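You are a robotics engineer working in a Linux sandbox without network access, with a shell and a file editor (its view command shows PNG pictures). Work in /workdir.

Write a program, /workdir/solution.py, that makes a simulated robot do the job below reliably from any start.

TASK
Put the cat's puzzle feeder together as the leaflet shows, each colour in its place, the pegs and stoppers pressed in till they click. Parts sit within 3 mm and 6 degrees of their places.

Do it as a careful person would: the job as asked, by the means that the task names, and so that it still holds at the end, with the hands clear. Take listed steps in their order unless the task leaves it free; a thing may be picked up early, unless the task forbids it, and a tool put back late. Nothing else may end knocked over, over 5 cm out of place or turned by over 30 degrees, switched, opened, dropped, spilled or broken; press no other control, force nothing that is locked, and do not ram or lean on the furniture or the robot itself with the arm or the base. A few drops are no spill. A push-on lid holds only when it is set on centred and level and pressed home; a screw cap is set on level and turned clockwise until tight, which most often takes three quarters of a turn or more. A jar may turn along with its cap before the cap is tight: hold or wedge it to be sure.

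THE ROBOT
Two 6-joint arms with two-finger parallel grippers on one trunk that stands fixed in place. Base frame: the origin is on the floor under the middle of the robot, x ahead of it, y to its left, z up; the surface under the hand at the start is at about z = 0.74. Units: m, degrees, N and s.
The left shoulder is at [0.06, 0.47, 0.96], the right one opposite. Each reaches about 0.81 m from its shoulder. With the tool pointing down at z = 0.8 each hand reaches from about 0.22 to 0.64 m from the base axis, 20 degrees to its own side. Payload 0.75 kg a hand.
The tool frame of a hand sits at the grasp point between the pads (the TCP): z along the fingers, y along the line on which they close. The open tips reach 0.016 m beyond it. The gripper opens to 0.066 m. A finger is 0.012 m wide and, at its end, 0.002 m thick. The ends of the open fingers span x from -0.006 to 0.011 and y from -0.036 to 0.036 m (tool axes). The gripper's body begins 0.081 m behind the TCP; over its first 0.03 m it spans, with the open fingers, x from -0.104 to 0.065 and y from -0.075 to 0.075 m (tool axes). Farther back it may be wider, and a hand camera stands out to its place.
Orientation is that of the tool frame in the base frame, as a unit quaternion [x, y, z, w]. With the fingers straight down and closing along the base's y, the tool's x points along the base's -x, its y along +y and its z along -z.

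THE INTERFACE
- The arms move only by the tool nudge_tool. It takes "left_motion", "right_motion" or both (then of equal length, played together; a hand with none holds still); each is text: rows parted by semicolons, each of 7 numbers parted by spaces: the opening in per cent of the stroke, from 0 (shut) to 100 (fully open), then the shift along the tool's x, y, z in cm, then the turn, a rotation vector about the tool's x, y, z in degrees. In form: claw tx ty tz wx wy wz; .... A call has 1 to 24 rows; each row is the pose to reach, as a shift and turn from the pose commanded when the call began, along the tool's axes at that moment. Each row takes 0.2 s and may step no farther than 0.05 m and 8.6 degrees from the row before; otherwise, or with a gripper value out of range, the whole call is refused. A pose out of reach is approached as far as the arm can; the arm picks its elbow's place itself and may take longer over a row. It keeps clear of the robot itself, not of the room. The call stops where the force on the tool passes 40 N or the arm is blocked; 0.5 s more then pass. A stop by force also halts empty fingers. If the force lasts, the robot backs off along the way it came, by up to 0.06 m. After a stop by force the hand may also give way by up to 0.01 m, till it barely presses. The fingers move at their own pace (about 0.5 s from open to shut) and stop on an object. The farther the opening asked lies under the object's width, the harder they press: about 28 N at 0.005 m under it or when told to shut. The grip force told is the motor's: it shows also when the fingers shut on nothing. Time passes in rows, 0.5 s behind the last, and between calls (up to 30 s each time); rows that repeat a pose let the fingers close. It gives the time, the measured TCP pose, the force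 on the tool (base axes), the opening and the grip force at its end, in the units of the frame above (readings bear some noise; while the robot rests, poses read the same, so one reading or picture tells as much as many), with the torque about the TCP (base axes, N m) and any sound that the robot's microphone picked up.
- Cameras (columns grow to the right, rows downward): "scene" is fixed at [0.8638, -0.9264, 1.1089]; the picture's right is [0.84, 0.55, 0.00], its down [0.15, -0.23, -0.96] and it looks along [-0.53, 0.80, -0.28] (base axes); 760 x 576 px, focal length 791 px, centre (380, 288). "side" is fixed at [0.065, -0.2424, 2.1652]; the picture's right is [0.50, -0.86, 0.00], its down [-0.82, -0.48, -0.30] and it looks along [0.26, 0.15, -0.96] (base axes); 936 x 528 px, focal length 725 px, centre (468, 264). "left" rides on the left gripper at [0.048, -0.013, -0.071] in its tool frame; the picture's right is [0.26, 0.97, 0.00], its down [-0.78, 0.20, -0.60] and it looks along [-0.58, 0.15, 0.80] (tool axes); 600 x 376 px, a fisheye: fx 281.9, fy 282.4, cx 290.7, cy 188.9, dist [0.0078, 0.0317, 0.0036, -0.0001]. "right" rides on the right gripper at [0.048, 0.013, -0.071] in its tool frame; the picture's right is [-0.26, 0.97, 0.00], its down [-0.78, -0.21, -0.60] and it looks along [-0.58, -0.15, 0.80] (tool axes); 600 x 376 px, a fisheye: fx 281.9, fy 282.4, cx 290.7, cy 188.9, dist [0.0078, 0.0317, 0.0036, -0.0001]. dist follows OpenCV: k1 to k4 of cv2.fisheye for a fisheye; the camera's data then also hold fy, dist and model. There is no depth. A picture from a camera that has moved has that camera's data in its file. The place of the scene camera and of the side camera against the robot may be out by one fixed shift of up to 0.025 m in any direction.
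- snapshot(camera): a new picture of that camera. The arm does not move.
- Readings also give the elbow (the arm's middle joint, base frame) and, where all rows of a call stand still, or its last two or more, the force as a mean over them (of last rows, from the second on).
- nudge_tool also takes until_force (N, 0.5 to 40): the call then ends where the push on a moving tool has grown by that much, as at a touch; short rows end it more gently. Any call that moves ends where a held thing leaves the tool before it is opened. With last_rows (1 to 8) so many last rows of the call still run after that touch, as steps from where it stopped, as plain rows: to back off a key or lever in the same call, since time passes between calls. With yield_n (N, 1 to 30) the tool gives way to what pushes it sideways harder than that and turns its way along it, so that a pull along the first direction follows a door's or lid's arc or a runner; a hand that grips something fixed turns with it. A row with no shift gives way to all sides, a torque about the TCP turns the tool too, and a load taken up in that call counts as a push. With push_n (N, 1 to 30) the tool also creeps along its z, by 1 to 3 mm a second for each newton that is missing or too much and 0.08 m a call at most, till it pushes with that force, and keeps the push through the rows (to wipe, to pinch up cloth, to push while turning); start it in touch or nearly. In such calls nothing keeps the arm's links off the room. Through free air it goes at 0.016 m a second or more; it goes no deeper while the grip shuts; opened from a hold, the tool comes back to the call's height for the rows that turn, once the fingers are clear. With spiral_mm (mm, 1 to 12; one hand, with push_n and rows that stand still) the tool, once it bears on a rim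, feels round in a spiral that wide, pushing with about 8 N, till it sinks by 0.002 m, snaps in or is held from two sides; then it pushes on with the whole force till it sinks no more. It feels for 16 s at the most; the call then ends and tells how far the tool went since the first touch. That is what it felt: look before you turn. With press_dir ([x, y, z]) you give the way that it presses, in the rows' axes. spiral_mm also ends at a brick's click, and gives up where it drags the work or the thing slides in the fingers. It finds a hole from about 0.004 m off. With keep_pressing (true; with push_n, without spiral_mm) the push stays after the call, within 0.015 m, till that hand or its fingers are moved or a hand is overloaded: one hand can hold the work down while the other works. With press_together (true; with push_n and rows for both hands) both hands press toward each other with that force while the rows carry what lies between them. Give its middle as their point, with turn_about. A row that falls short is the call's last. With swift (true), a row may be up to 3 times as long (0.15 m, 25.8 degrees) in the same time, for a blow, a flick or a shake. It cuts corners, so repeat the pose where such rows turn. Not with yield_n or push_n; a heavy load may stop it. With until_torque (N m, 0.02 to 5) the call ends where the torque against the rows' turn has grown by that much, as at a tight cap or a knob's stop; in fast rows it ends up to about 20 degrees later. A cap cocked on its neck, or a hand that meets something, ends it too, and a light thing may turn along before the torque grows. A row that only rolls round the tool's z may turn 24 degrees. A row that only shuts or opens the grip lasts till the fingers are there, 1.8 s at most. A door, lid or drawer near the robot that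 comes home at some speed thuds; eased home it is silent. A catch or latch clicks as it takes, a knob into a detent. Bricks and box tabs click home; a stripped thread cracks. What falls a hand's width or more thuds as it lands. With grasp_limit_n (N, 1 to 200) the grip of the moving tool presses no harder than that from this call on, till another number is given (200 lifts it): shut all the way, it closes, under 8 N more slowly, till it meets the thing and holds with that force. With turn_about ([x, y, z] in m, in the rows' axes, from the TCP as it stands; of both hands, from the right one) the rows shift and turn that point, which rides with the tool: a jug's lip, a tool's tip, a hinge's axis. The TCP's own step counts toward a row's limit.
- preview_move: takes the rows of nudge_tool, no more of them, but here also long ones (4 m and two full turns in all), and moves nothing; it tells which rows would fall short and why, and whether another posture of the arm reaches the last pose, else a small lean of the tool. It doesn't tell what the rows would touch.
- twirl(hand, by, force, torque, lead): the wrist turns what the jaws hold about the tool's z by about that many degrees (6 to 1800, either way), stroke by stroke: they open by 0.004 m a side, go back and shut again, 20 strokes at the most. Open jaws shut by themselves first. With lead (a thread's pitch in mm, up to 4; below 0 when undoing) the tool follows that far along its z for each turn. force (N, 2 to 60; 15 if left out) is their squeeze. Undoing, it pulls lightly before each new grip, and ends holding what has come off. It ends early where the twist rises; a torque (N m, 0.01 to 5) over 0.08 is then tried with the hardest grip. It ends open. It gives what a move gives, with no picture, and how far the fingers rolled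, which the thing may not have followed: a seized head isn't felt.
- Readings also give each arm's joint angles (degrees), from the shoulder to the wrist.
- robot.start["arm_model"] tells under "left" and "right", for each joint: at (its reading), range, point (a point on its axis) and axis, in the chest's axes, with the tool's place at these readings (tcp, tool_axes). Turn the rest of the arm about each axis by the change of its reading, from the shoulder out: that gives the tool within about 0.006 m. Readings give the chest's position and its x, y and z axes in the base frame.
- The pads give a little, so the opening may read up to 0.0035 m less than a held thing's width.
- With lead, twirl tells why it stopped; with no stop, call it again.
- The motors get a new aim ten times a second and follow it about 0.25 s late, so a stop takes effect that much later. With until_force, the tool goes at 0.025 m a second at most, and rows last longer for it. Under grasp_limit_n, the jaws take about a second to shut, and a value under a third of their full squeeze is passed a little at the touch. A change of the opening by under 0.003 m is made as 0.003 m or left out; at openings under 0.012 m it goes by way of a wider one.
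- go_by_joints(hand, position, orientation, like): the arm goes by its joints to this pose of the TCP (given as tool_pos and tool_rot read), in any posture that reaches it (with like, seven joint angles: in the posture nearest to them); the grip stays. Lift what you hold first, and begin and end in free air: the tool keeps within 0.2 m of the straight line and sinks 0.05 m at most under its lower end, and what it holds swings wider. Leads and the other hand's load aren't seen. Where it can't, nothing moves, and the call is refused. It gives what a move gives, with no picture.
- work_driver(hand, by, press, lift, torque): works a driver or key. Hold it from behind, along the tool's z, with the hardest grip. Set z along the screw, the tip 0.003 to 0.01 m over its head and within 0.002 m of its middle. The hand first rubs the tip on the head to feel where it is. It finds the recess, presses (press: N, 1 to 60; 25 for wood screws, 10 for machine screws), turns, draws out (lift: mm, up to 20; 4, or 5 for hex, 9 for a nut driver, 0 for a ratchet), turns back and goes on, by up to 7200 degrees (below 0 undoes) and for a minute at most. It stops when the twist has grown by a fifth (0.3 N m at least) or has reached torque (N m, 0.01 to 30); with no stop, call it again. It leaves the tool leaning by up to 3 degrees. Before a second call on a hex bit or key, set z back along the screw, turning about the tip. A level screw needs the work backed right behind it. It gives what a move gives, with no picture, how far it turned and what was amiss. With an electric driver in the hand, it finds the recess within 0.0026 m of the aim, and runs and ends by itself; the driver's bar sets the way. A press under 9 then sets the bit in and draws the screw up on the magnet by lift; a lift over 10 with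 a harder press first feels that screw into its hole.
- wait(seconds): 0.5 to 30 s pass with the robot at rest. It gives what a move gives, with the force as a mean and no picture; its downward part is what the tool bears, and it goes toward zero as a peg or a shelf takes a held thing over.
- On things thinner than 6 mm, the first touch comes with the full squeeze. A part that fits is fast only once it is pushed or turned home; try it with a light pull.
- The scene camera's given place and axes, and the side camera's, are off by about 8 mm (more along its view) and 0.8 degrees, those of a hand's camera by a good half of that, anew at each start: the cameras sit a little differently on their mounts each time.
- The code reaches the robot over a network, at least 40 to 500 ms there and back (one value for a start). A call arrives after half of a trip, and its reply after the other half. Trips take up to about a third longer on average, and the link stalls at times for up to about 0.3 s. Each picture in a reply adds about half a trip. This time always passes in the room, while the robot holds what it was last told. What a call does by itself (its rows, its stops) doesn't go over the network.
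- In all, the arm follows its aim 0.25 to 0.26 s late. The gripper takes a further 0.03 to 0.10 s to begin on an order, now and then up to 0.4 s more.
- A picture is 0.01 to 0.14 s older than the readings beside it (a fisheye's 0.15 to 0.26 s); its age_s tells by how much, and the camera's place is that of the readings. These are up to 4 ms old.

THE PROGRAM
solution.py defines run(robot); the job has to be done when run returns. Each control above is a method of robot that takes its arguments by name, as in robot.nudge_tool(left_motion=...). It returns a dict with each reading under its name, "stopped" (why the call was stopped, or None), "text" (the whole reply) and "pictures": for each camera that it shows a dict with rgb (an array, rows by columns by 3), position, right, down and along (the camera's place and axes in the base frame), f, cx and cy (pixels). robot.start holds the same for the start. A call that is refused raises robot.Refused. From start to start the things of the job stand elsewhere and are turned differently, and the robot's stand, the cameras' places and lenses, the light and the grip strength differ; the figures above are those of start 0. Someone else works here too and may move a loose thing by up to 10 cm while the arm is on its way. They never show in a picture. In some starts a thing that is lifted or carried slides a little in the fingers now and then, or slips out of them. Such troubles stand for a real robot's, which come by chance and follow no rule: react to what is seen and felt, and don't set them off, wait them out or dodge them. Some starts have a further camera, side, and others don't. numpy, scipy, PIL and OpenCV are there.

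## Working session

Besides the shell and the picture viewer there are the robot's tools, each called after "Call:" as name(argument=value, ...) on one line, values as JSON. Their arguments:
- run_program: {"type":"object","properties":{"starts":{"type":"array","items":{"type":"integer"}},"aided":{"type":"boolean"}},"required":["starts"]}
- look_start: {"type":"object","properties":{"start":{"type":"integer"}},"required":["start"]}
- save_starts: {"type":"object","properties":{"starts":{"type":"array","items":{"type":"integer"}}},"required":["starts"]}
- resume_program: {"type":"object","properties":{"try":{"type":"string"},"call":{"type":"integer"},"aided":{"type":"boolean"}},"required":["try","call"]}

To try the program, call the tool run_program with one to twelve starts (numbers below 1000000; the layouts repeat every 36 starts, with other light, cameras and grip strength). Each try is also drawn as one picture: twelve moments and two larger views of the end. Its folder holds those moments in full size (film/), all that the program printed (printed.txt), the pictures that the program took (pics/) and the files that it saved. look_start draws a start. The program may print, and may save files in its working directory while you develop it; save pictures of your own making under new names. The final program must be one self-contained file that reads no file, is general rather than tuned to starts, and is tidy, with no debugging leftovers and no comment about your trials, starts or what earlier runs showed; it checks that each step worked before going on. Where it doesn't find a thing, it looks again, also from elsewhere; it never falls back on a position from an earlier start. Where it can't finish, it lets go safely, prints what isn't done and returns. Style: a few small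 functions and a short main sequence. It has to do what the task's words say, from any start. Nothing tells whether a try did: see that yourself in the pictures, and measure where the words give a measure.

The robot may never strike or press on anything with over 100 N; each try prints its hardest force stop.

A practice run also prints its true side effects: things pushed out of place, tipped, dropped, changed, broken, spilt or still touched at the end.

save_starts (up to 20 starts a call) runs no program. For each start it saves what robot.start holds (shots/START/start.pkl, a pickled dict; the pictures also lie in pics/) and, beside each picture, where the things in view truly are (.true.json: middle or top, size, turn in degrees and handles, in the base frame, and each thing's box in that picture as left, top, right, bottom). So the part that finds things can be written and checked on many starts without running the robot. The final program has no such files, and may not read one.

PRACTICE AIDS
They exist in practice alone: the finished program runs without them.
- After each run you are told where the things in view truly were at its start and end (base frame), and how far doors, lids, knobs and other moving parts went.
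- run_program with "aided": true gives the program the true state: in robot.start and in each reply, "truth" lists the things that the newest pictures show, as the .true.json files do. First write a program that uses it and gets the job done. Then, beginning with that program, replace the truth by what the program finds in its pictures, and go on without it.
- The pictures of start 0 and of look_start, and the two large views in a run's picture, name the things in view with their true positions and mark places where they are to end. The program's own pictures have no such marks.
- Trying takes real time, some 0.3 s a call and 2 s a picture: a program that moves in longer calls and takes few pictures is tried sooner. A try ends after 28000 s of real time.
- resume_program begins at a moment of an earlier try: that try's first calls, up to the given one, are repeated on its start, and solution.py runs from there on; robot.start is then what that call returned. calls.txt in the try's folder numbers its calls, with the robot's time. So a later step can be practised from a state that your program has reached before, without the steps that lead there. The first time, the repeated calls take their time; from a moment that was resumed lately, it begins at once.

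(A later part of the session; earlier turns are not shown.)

View /workdir/pics/m0.png

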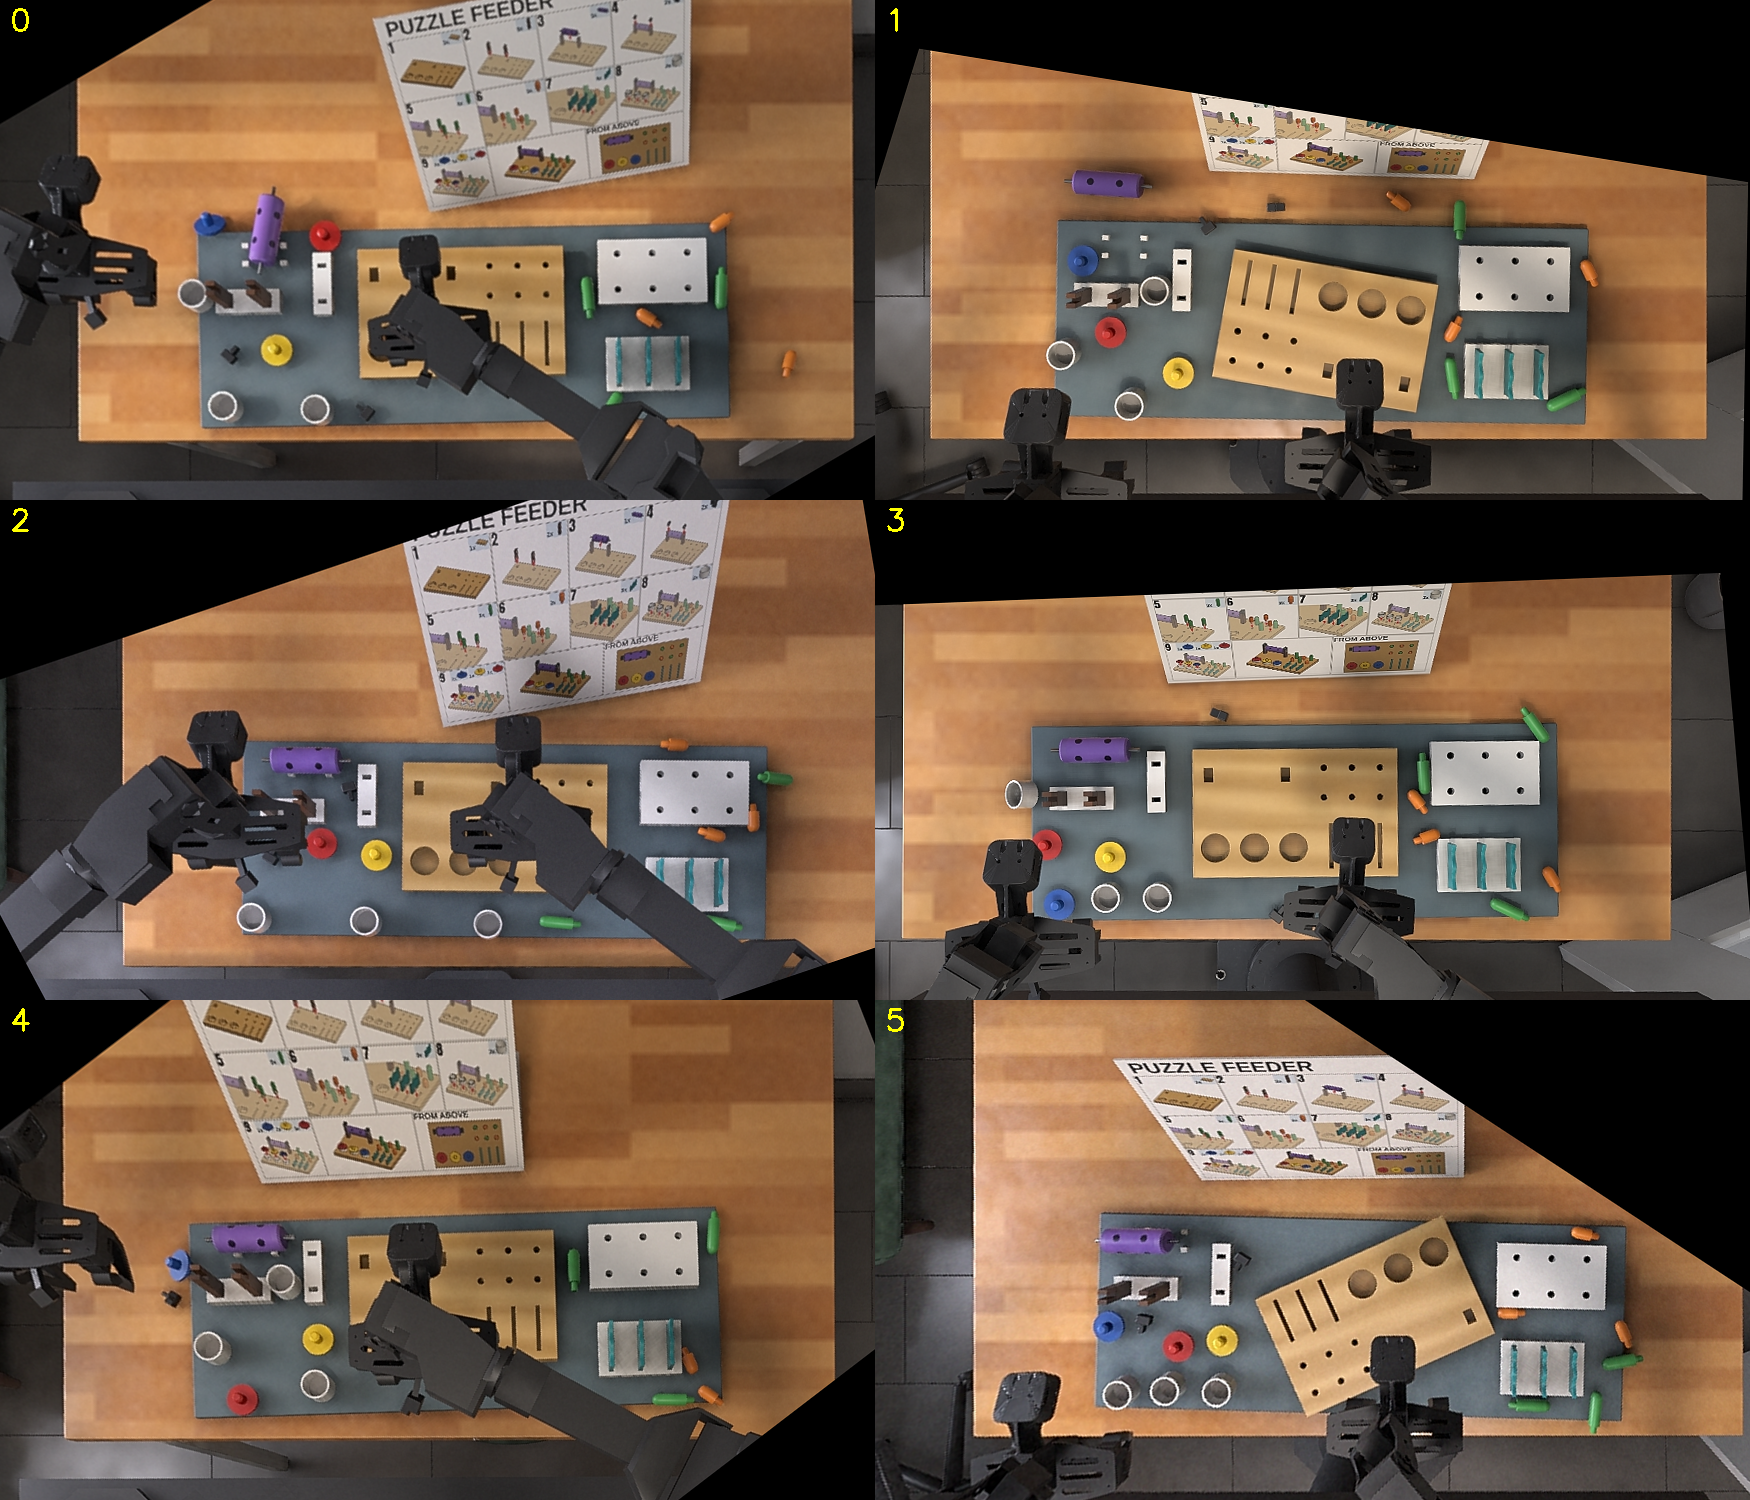

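View /workdir/pics/m1.png

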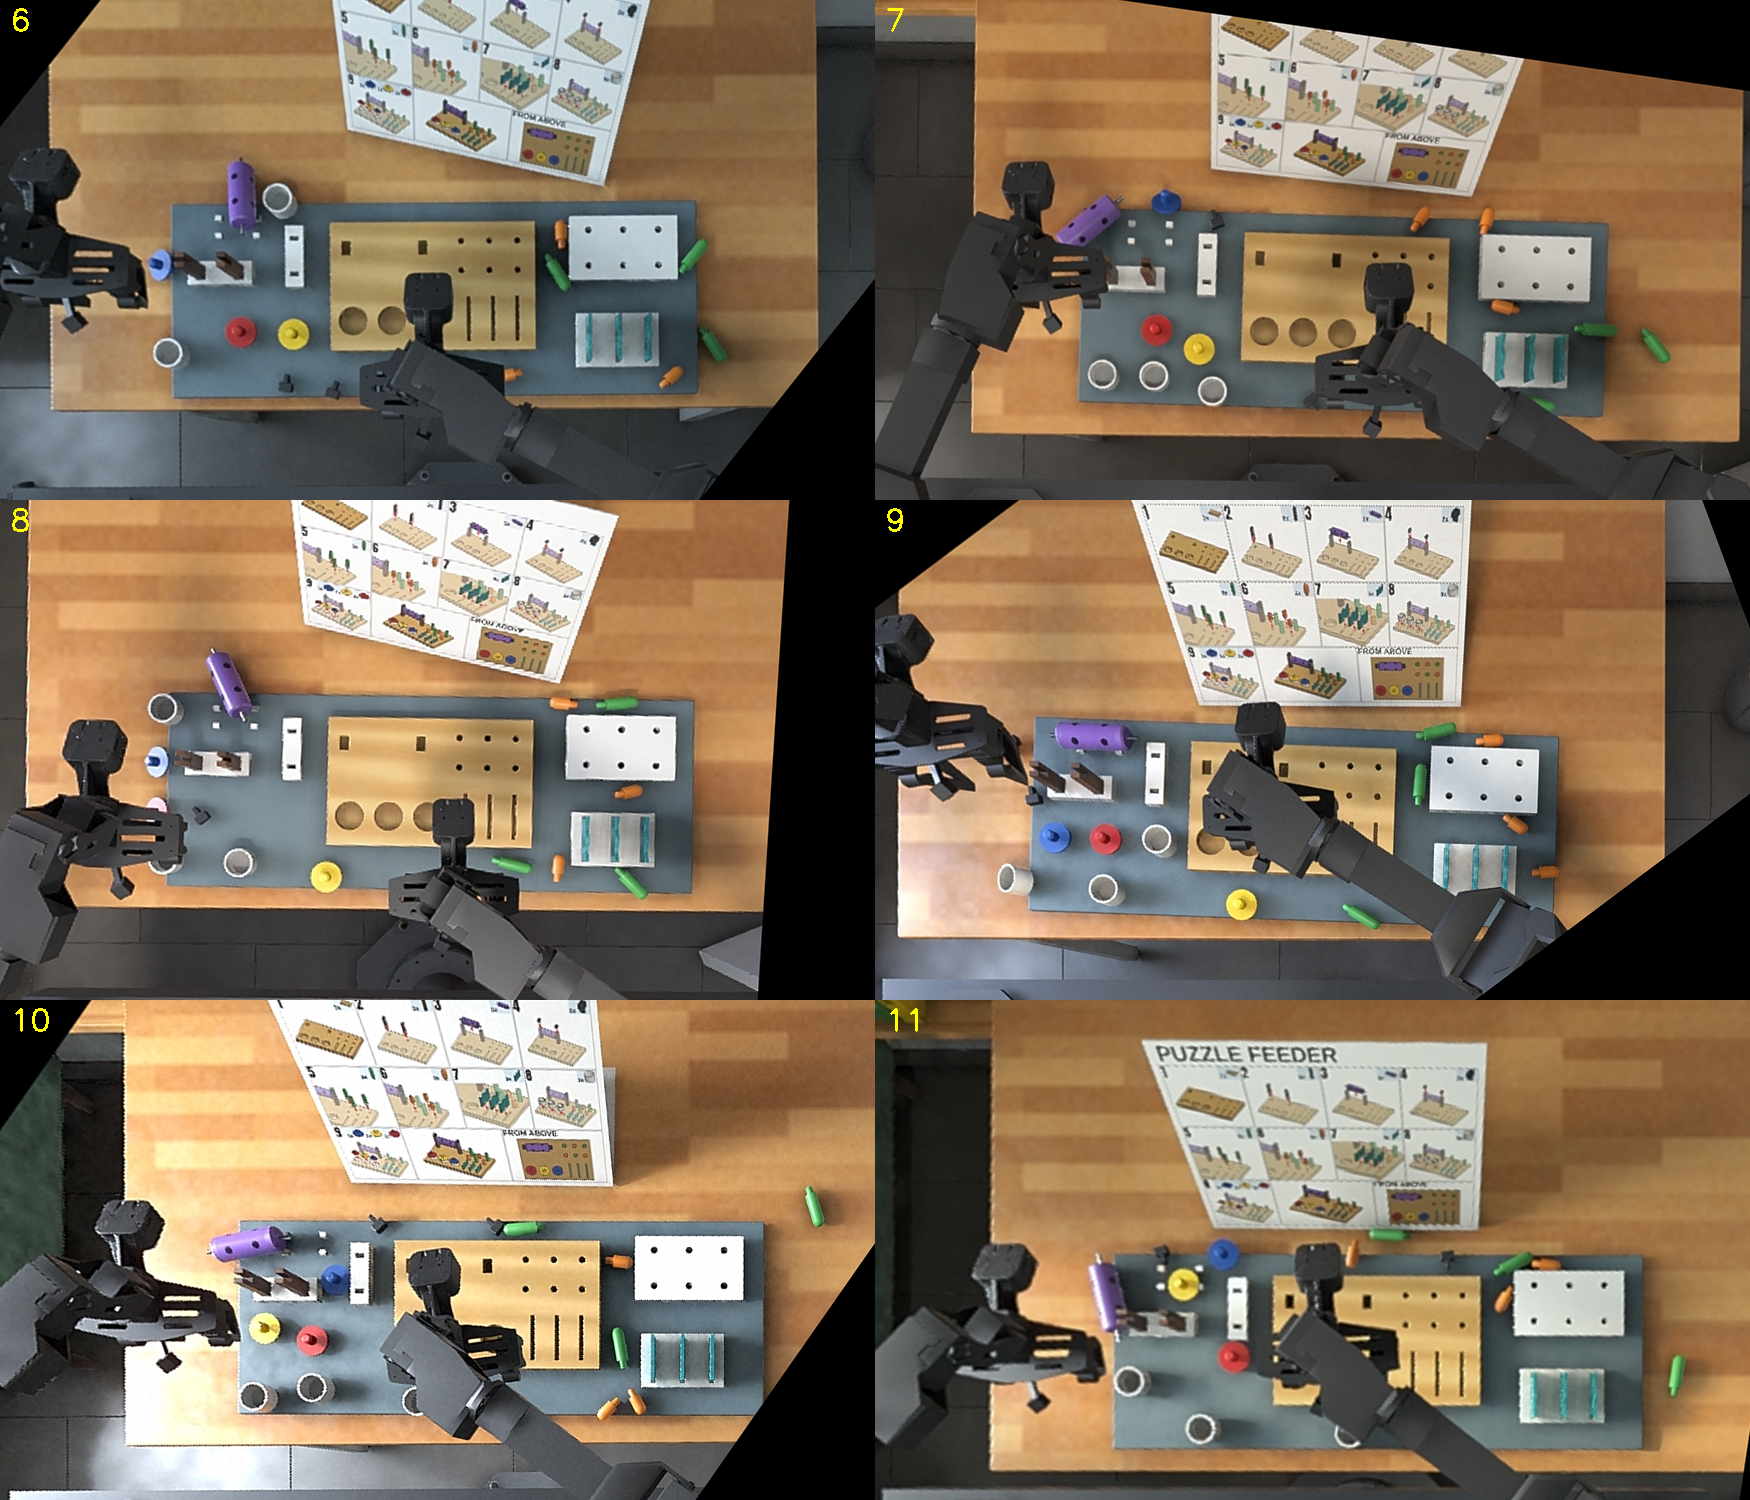

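View /workdir/pics/m2.png

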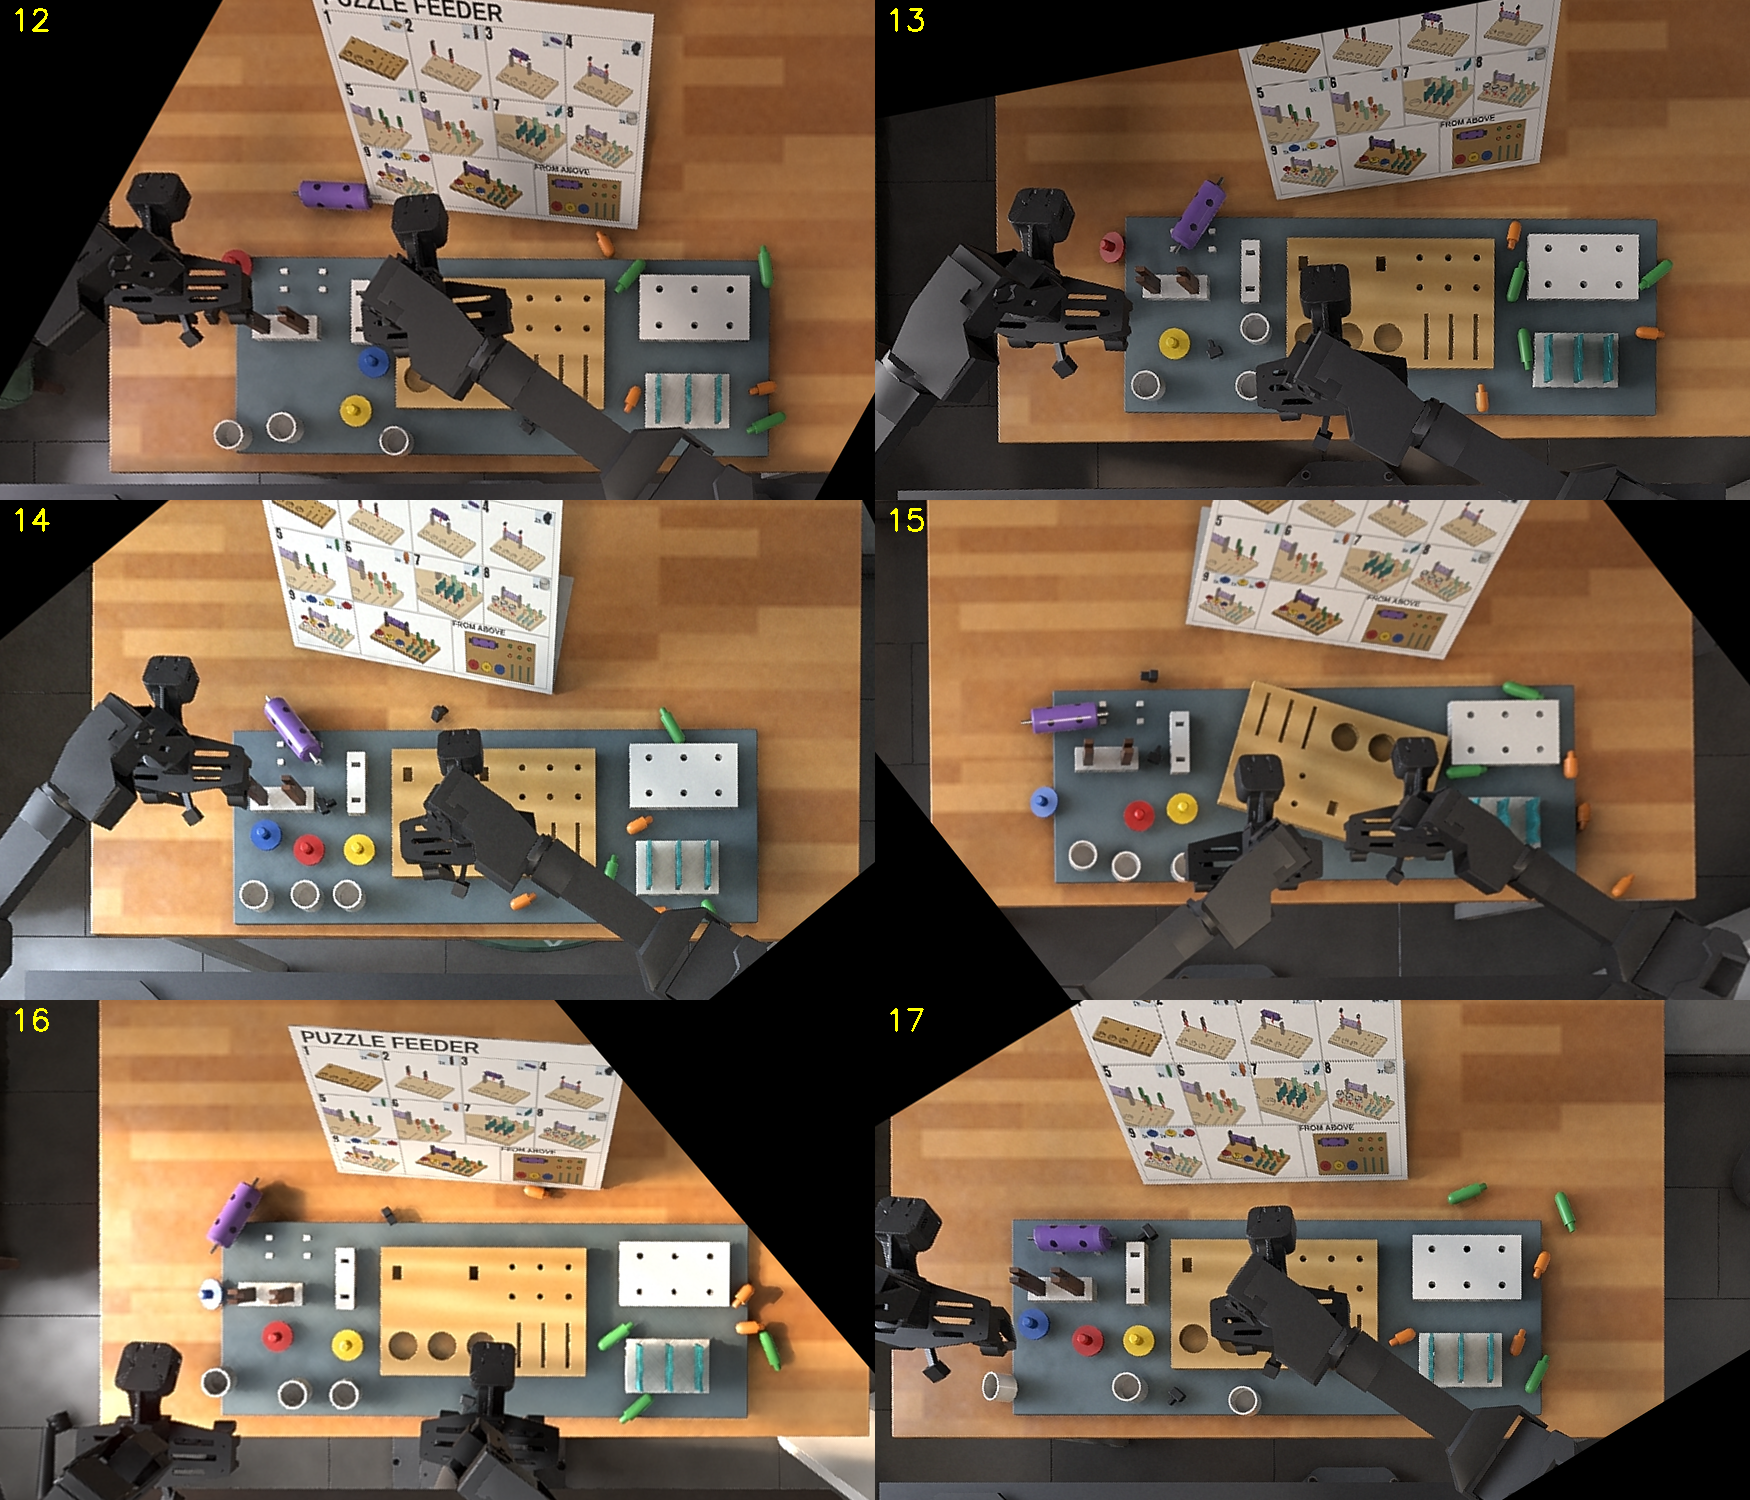

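View /workdir/pics/m3.png

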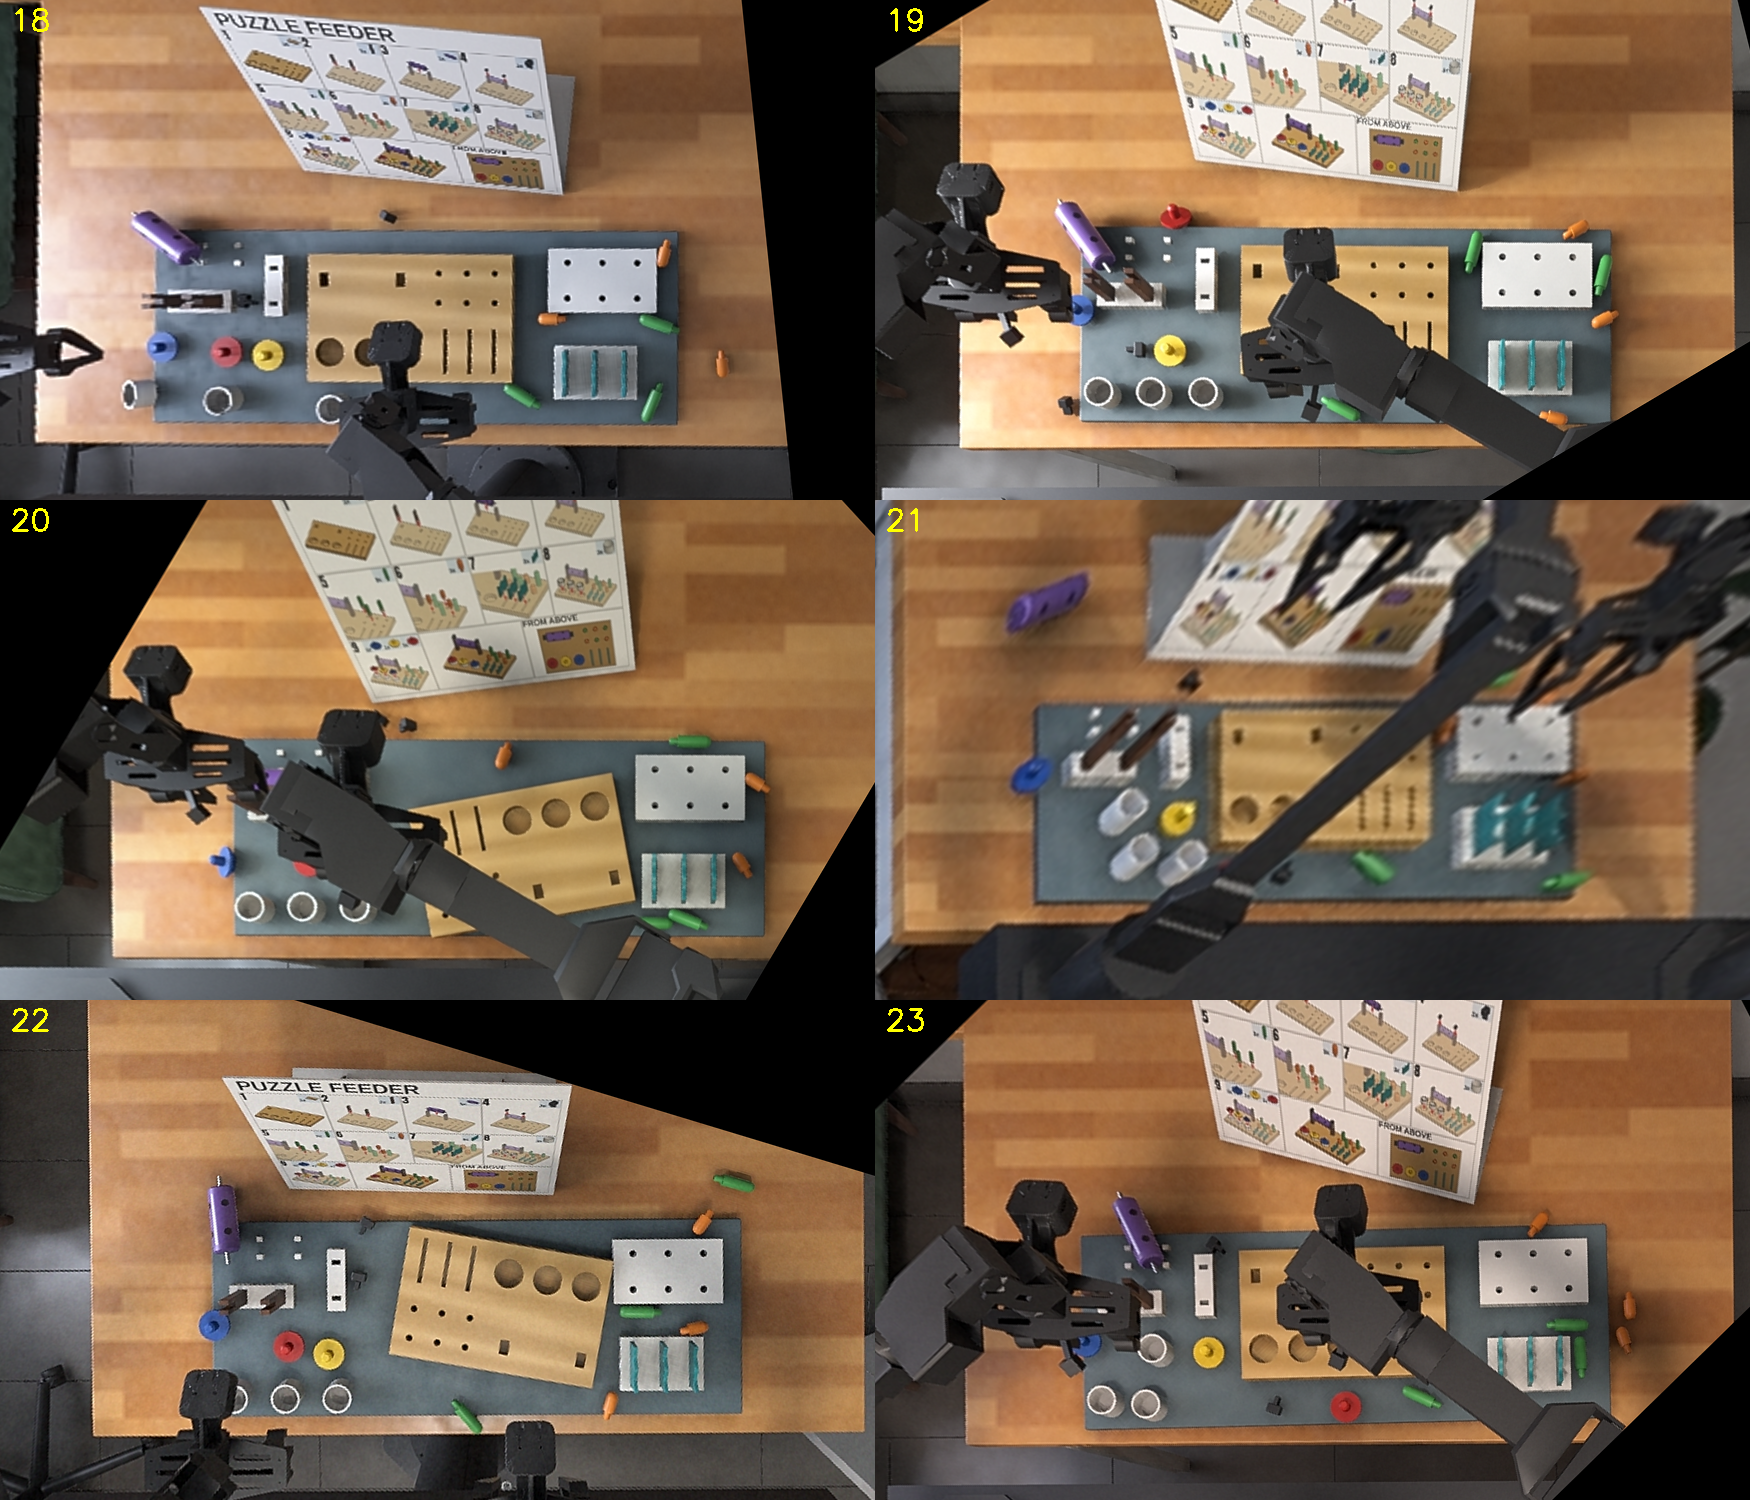

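View /workdir/pics/m4.png

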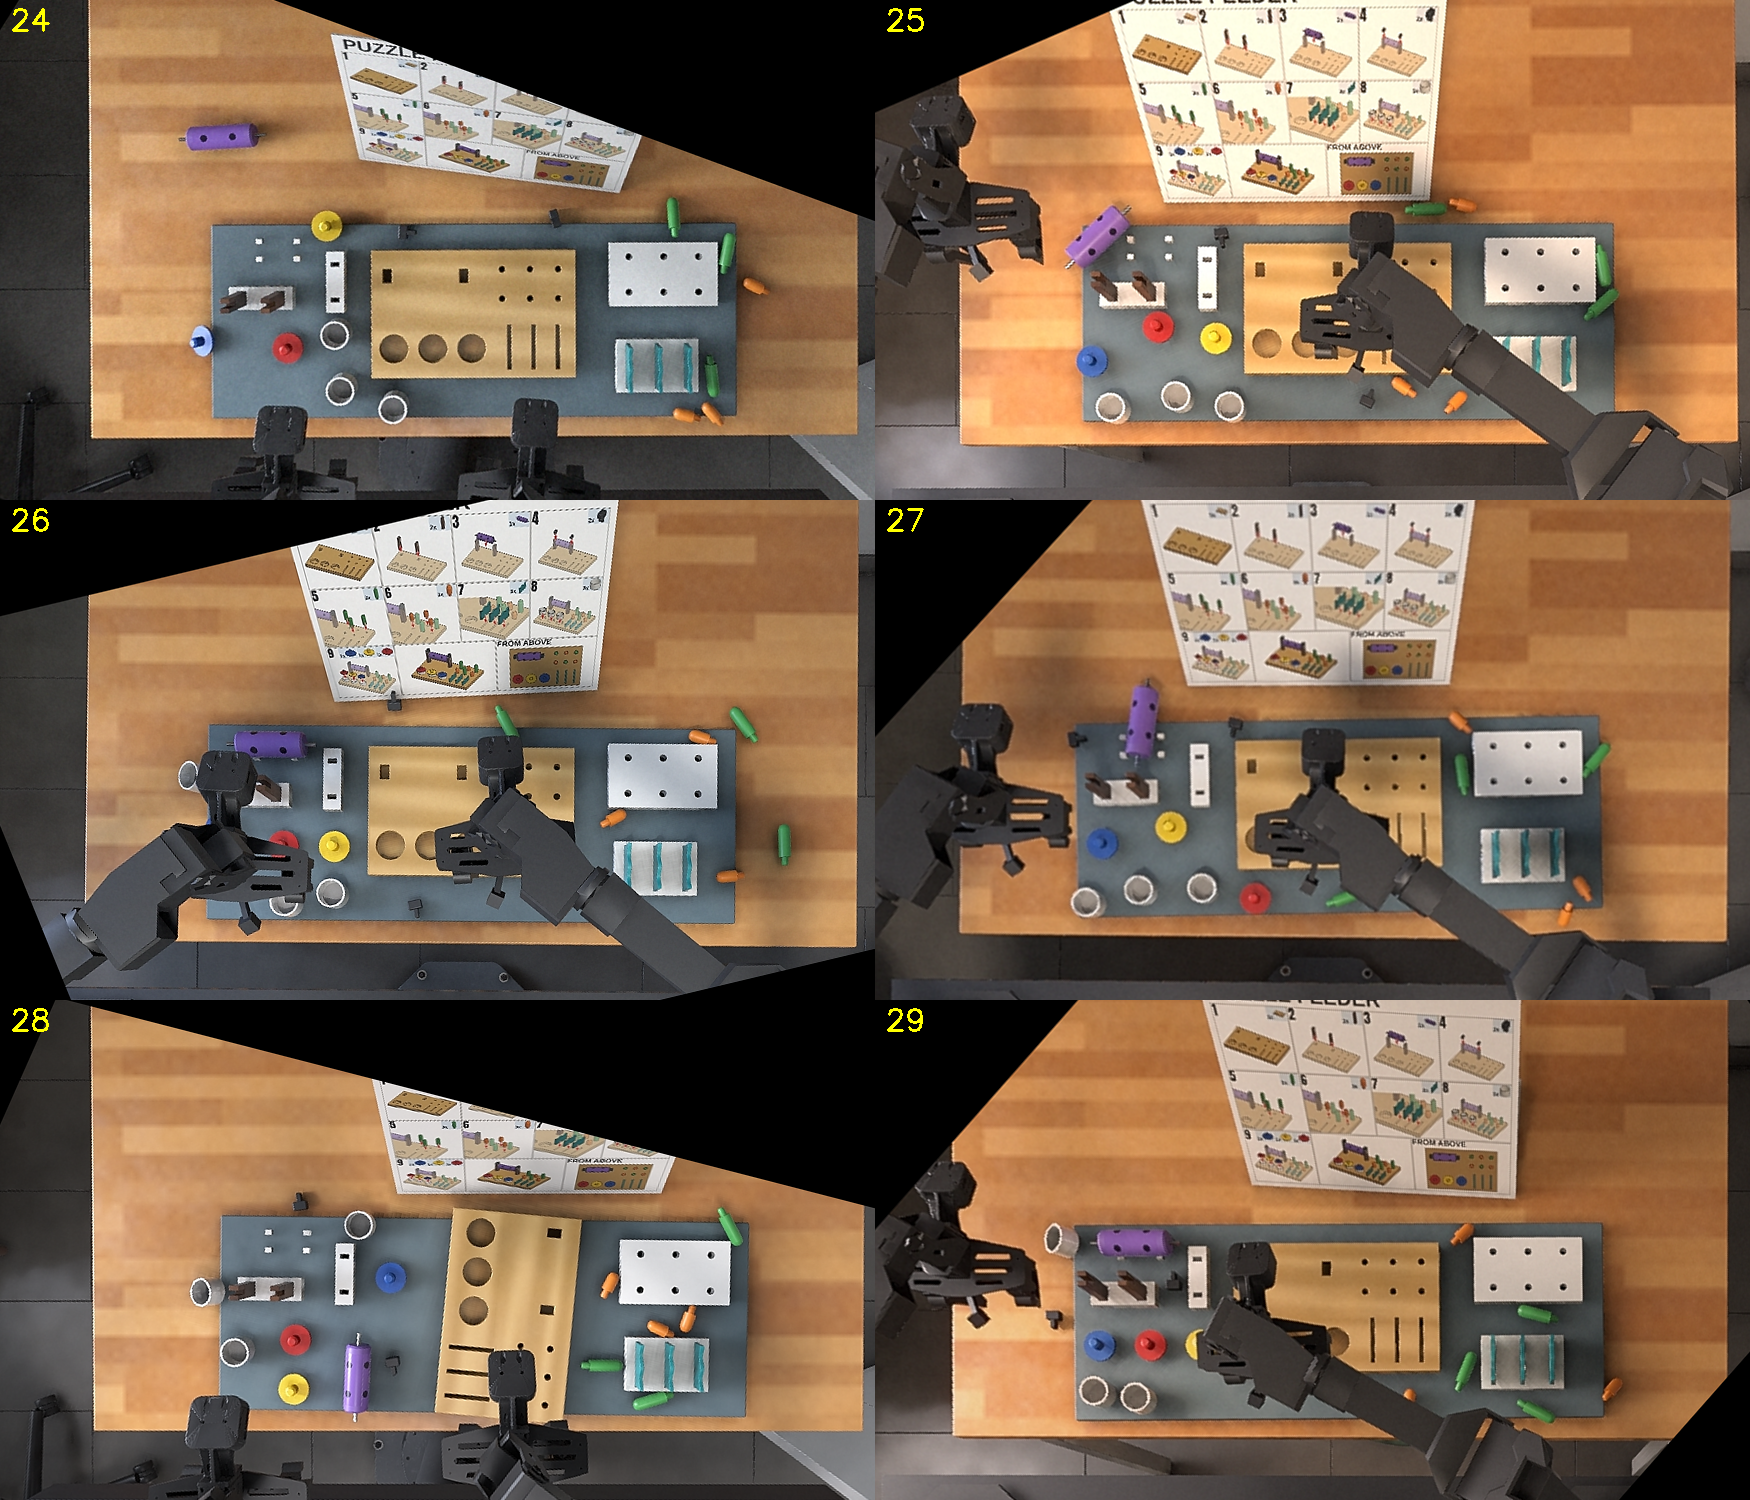

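View /workdir/pics/m5.png

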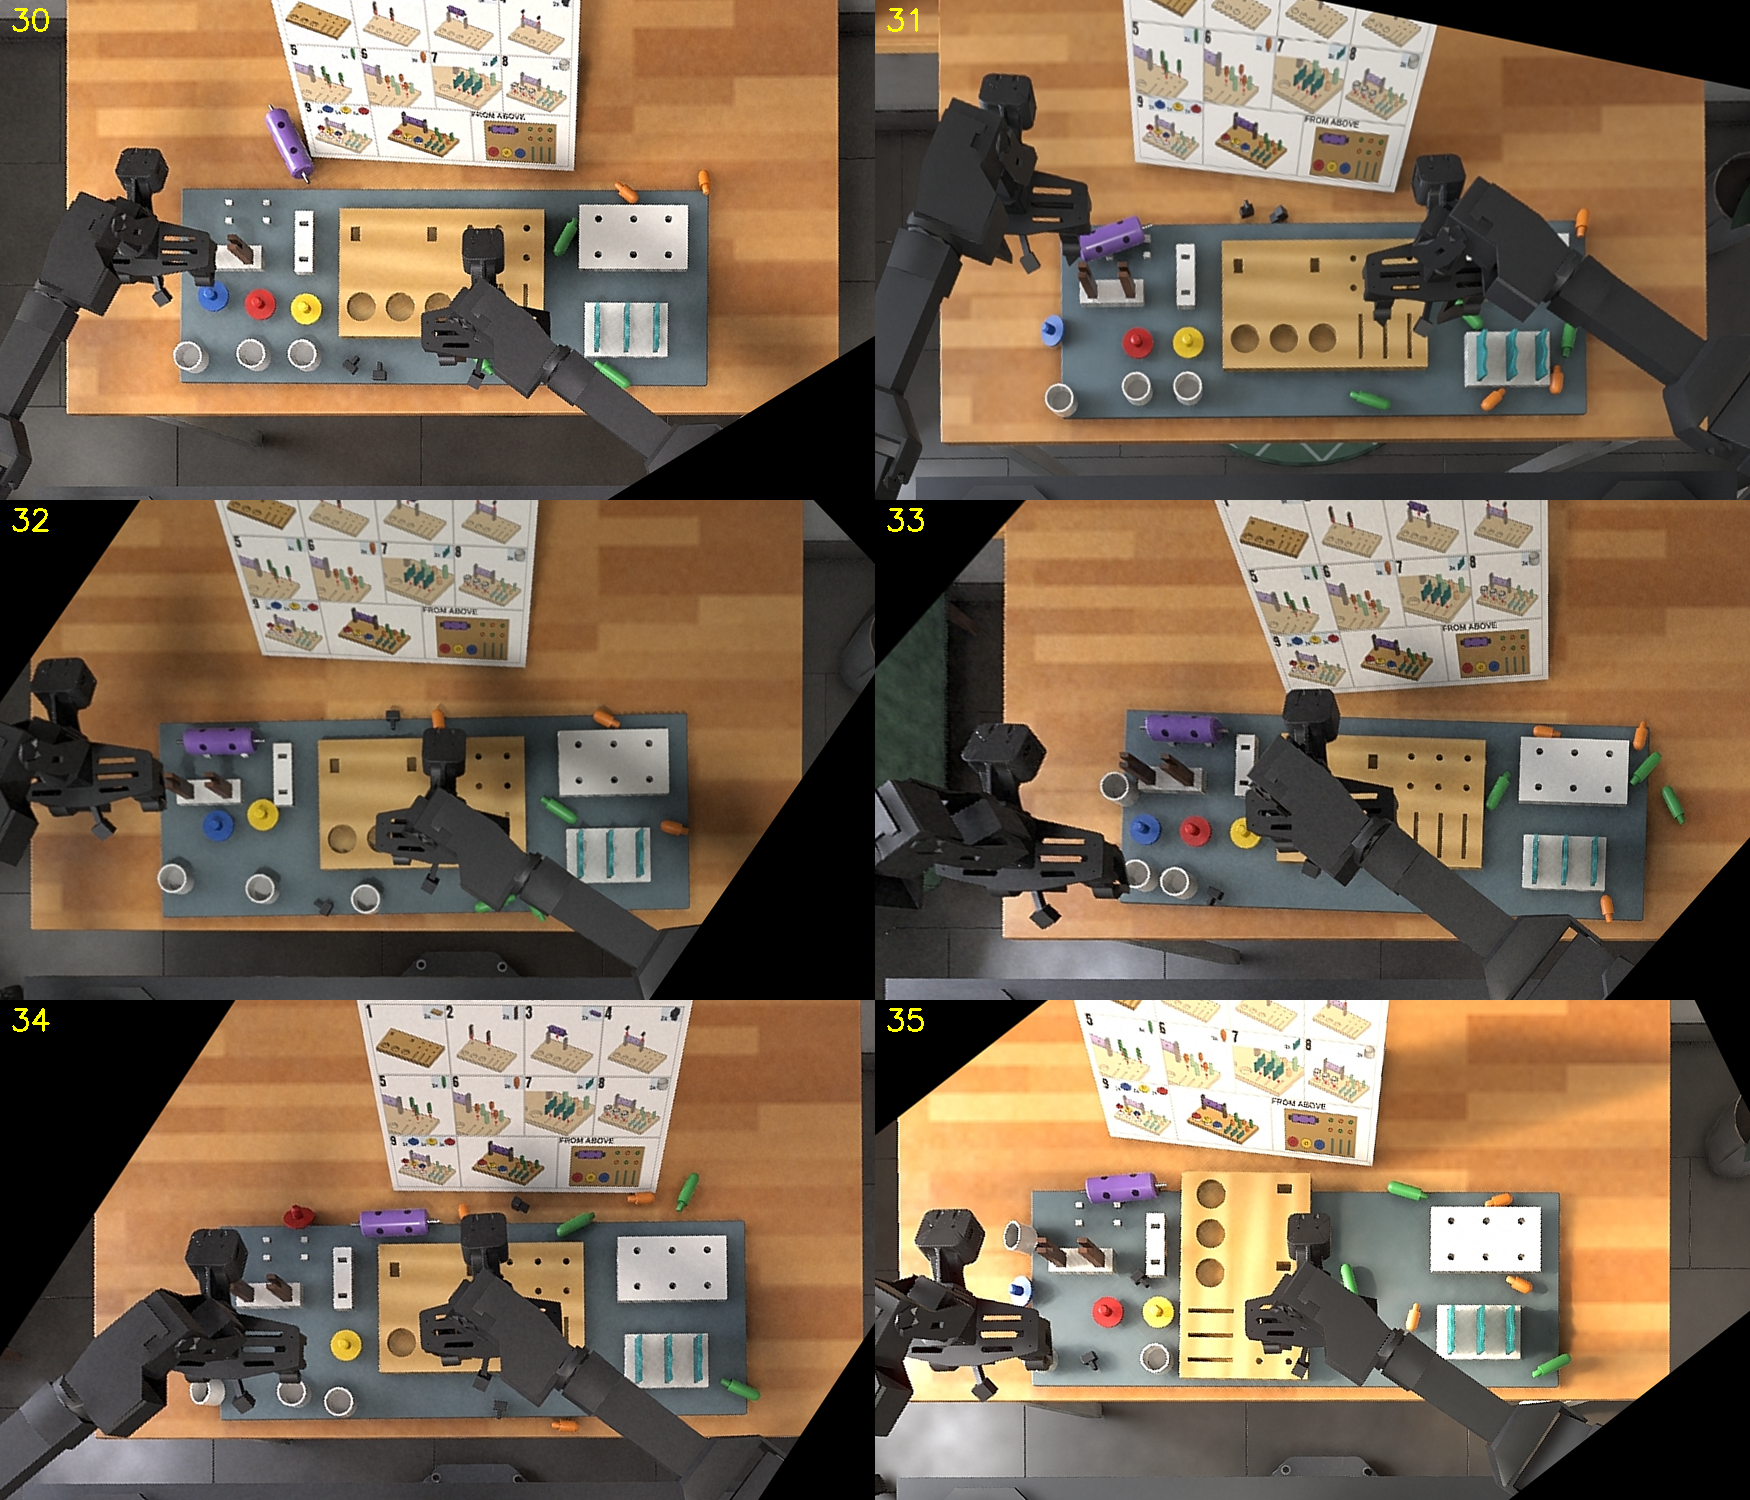

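```bash
cd /workdir; cat > solution.py <<'E'
import time, os, sys, json, pickle
import numpy as np
from scipy.spatial.transform import Rotation as Rot
def run(robot):
    print(os.getcwd(), sys.version, os.cpu_count(), os.listdir('.'))
    print([a for a in dir(robot) if not a.startswith('_')])
    print(robot.start.keys())
    for t in robot.start.get('truth',[]): print(t)
    t0=time.time()
    r=robot.nudge_tool(right_motion='100 0 0 1 0 0 0; 100 0 0 2 0 0 0')
    print(time.time()-t0, r.keys(), list(r['pictures'].keys()))
    print(r['text'])
    t0=time.time()
    r=robot.snapshot(camera='right')
    print(time.time()-t0, r.keys(), list(r['pictures'].keys()))
    print(r['text'])
    t0=time.time()
    r=robot.wait(seconds=0.5)
    print(time.time()-t0, r.keys(), list(r['pictures'].keys()))
    print(r['text'])
    t0=time.time()
    r=robot.preview_move(right_motion='100 -30 0 1 0 0 0')
    print(time.time()-t0, r.keys())
    print(r['text'])
    t0=time.time()
    R=Rot.from_rotvec([0,-np.radians(10),0])*Rot.from_quat([0,1,0,0])
    r=robot.go_by_joints(hand='right',position=[0.5,-0.12,0.92],orientation=R.as_quat().tolist())
    print(time.time()-t0, r.keys())
    print(r['text'])
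    r=robot.snapshot(camera='right')
    for t in r.get('truth',[]): print(t)
E
```

```text
(no output)
```

Call:
run_program(starts=[0], aided=true)

```text
start 0: the program ran to its end; ended at 6 s after 6 calls; force stops 0; side effects: none; picture: runs/003_start0/film.png
truly, at the start (base frame, m): puzzle feeder base middle [0.445, -0.056, 0.763], turned -89.0 degrees; wavy fence middle [0.365, -0.302, 0.771], turned -89.0 degrees; wavy fence middle [0.365, -0.348, 0.771], turned -89.0 degrees; wavy fence middle [0.366, -0.394, 0.771], turned -89.0 degrees; treat well middle [0.472, 0.359, 0.767], turned -180.0 degrees; treat well middle [0.293, 0.17, 0.767], turned -148.0 degrees; treat well middle [0.298, 0.313, 0.767], turned -101.0 degrees; knob cover middle [0.568, 0.159, 0.766], turned 62.0 degrees; knob cover middle [0.388, 0.236, 0.766], turned 161.0 degrees; knob cover middle [0.591, 0.343, 0.761], turned -99.0 degrees; forked post middle [0.464, 0.309, 0.794], turned -89.0 degrees; forked post middle [0.465, 0.249, 0.794], turned -89.0 degrees; treat drum middle [0.574, 0.247, 0.771], turned 170.0 degrees; tall peg middle [0.484, -0.464, 0.761], turned -92.0 degrees; short peg middle [0.367, -0.573, 0.749], turned 75.0 degrees; tall peg middle [0.293, -0.287, 0.761], turned 58.0 degrees
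truly, at the end (base frame, m): puzzle feeder base middle [0.445, -0.056, 0.763], turned -89.0 degrees; wavy fence middle [0.365, -0.302, 0.771], turned -89.0 degrees; wavy fence middle [0.365, -0.348, 0.771], turned -89.0 degrees; wavy fence middle [0.366, -0.394, 0.771], turned -89.0 degrees; treat well middle [0.472, 0.359, 0.767], turned -180.0 degrees; treat well middle [0.293, 0.17, 0.767], turned -148.0 degrees; treat well middle [0.298, 0.313, 0.767], turned -101.0 degrees; knob cover middle [0.568, 0.159, 0.766], turned 62.0 degrees; knob cover middle [0.388, 0.236, 0.766], turned 161.0 degrees; knob cover middle [0.591, 0.343, 0.761], turned -99.0 degrees; forked post middle [0.464, 0.309, 0.794], turned -89.0 degrees; forked post middle [0.465, 0.249, 0.794], turned -89.0 degrees; treat drum middle [0.574, 0.247, 0.771], turned 170.0 degrees; tall peg middle [0.484, -0.464, 0.761], turned -92.0 degrees; short peg middle [0.367, -0.573, 0.749], turned 75.0 degrees; tall peg middle [0.293, -0.287, 0.761], turned 58.0 degrees
ight_grasp_force: 0.1
right_joint angles: [40.4, 40.2, 0.0, 58.2, -6.5, 76.0, 42.6]
right_elbow: [0.2419, -0.315, 1.151]
chest position: [-0.0, -0.0001, 0.96]
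chest axes: [[1.0, 0.0, 0.0], [0.0, 1.0, 0.0], [0.0, 0.0, 1.0]]
{'name': 'puzzle feeder base', 'centre': [0.445, -0.056, 0.763], 'size': [0.32, 0.2, 0.022], 'yaw': -89.0, 'tilt': 0, 'foot_top_z': [0.752, 0.774]}
{'name': 'wavy fence', 'centre': [0.365, -0.302, 0.771], 'size': [0.006, 0.07, 0.039], 'yaw': -89.0, 'tilt': 0, 'foot_top_z': [0.752, 0.791]}
{'name': 'wavy fence', 'centre': [0.365, -0.348, 0.771], 'size': [0.006, 0.07, 0.039], 'yaw': -89.0, 'tilt': 0, 'foot_top_z': [0.752, 0.791]}
{'name': 'wavy fence', 'centre': [0.366, -0.394, 0.771], 'size': [0.006, 0.07, 0.039], 'yaw': -89.0, 'tilt': 0, 'foot_top_z': [0.752, 0.791]}
{'name': 'treat well', 'centre': [0.472, 0.359, 0.767], 'size': [0.044, 0.044, 0.03], 'yaw': -180.0, 'tilt': 0, 'foot_top_z': [0.752, 0.782]}
{'name': 'treat well', 'centre': [0.293, 0.17, 0.767], 'size': [0.044, 0.044, 0.03], 'yaw': -148.0, 'tilt': 0, 'foot_top_z': [0.752, 0.782]}
{'name': 'treat well', 'centre': [0.298, 0.313, 0.767], 'size': [0.044, 0.044, 0.03], 'yaw': -101.0, 'tilt': 0, 'foot_top_z': [0.752, 0.782]}
{'name': 'knob cover', 'centre': [0.568, 0.159, 0.766], 'size': [0.048, 0.048, 0.029], 'yaw': 62.0, 'tilt': 0, 'foot_top_z': [0.752, 0.781]}
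{'name': 'knob cover', 'centre': [0.388, 0.236, 0.766], 'size': [0.048, 0.048, 0.029], 'yaw': 161.0, 'tilt': 0, 'foot_top_z': [0.752, 0.781]}
{'name': 'knob cover', 'centre': [0.591, 0.343, 0.761], 'size': [0.048, 0.048, 0.029], 'yaw': -99.0, 'tilt': 34, 'foot_top_z': [0.733, 0.789]}
{'name': 'forked post', 'centre': [0.464, 0.309, 0.794], 'size': [0.014, 0.022, 0.085], 'yaw': -89.0, 'tilt': 0, 'foot_top_z': [0.752, 0.837]}
{'name': 'forked post', 'centre': [0.465, 0.249, 0.794], 'size': [0.014, 0.022, 0.085], 'yaw': -89.0, 'tilt': 0, 'foot_top_z': [0.752, 0.837]}
{'name': 'treat drum', 'centre': [0.574, 0.247, 0.771], 'size': [0.138, 0.038, 0.038], 'yaw': 170.0, 'tilt': 11, 'foot_top_z': [0.748, 0.793]}
{'name': 'tall peg', 'centre': [0.484, -0.464, 0.761], 'size': [0.018, 0.018, 0.065], 'yaw': -92.0, 'tilt': 90, 'foot_top_z': [0.749, 0.773]}
{'name': 'short peg', 'centre': [0.367, -0.573, 0.749], 'size': [0.018, 0.018, 0.043], 'yaw': 75.0, 'tilt': 90, 'foot_top_z': [0.74, 0.759]}
{'name': 'tall peg', 'centre': [0.293, -0.287, 0.761], 'size': [0.018, 0.018, 0.065], 'yaw': 58.0, 'tilt': 90, 'foot_top_z': [0.75, 0.771]}
```

```bash
cd /workdir; ls; 
```

```text
mont.py
pics
runs
shots
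solution.py
start0
```

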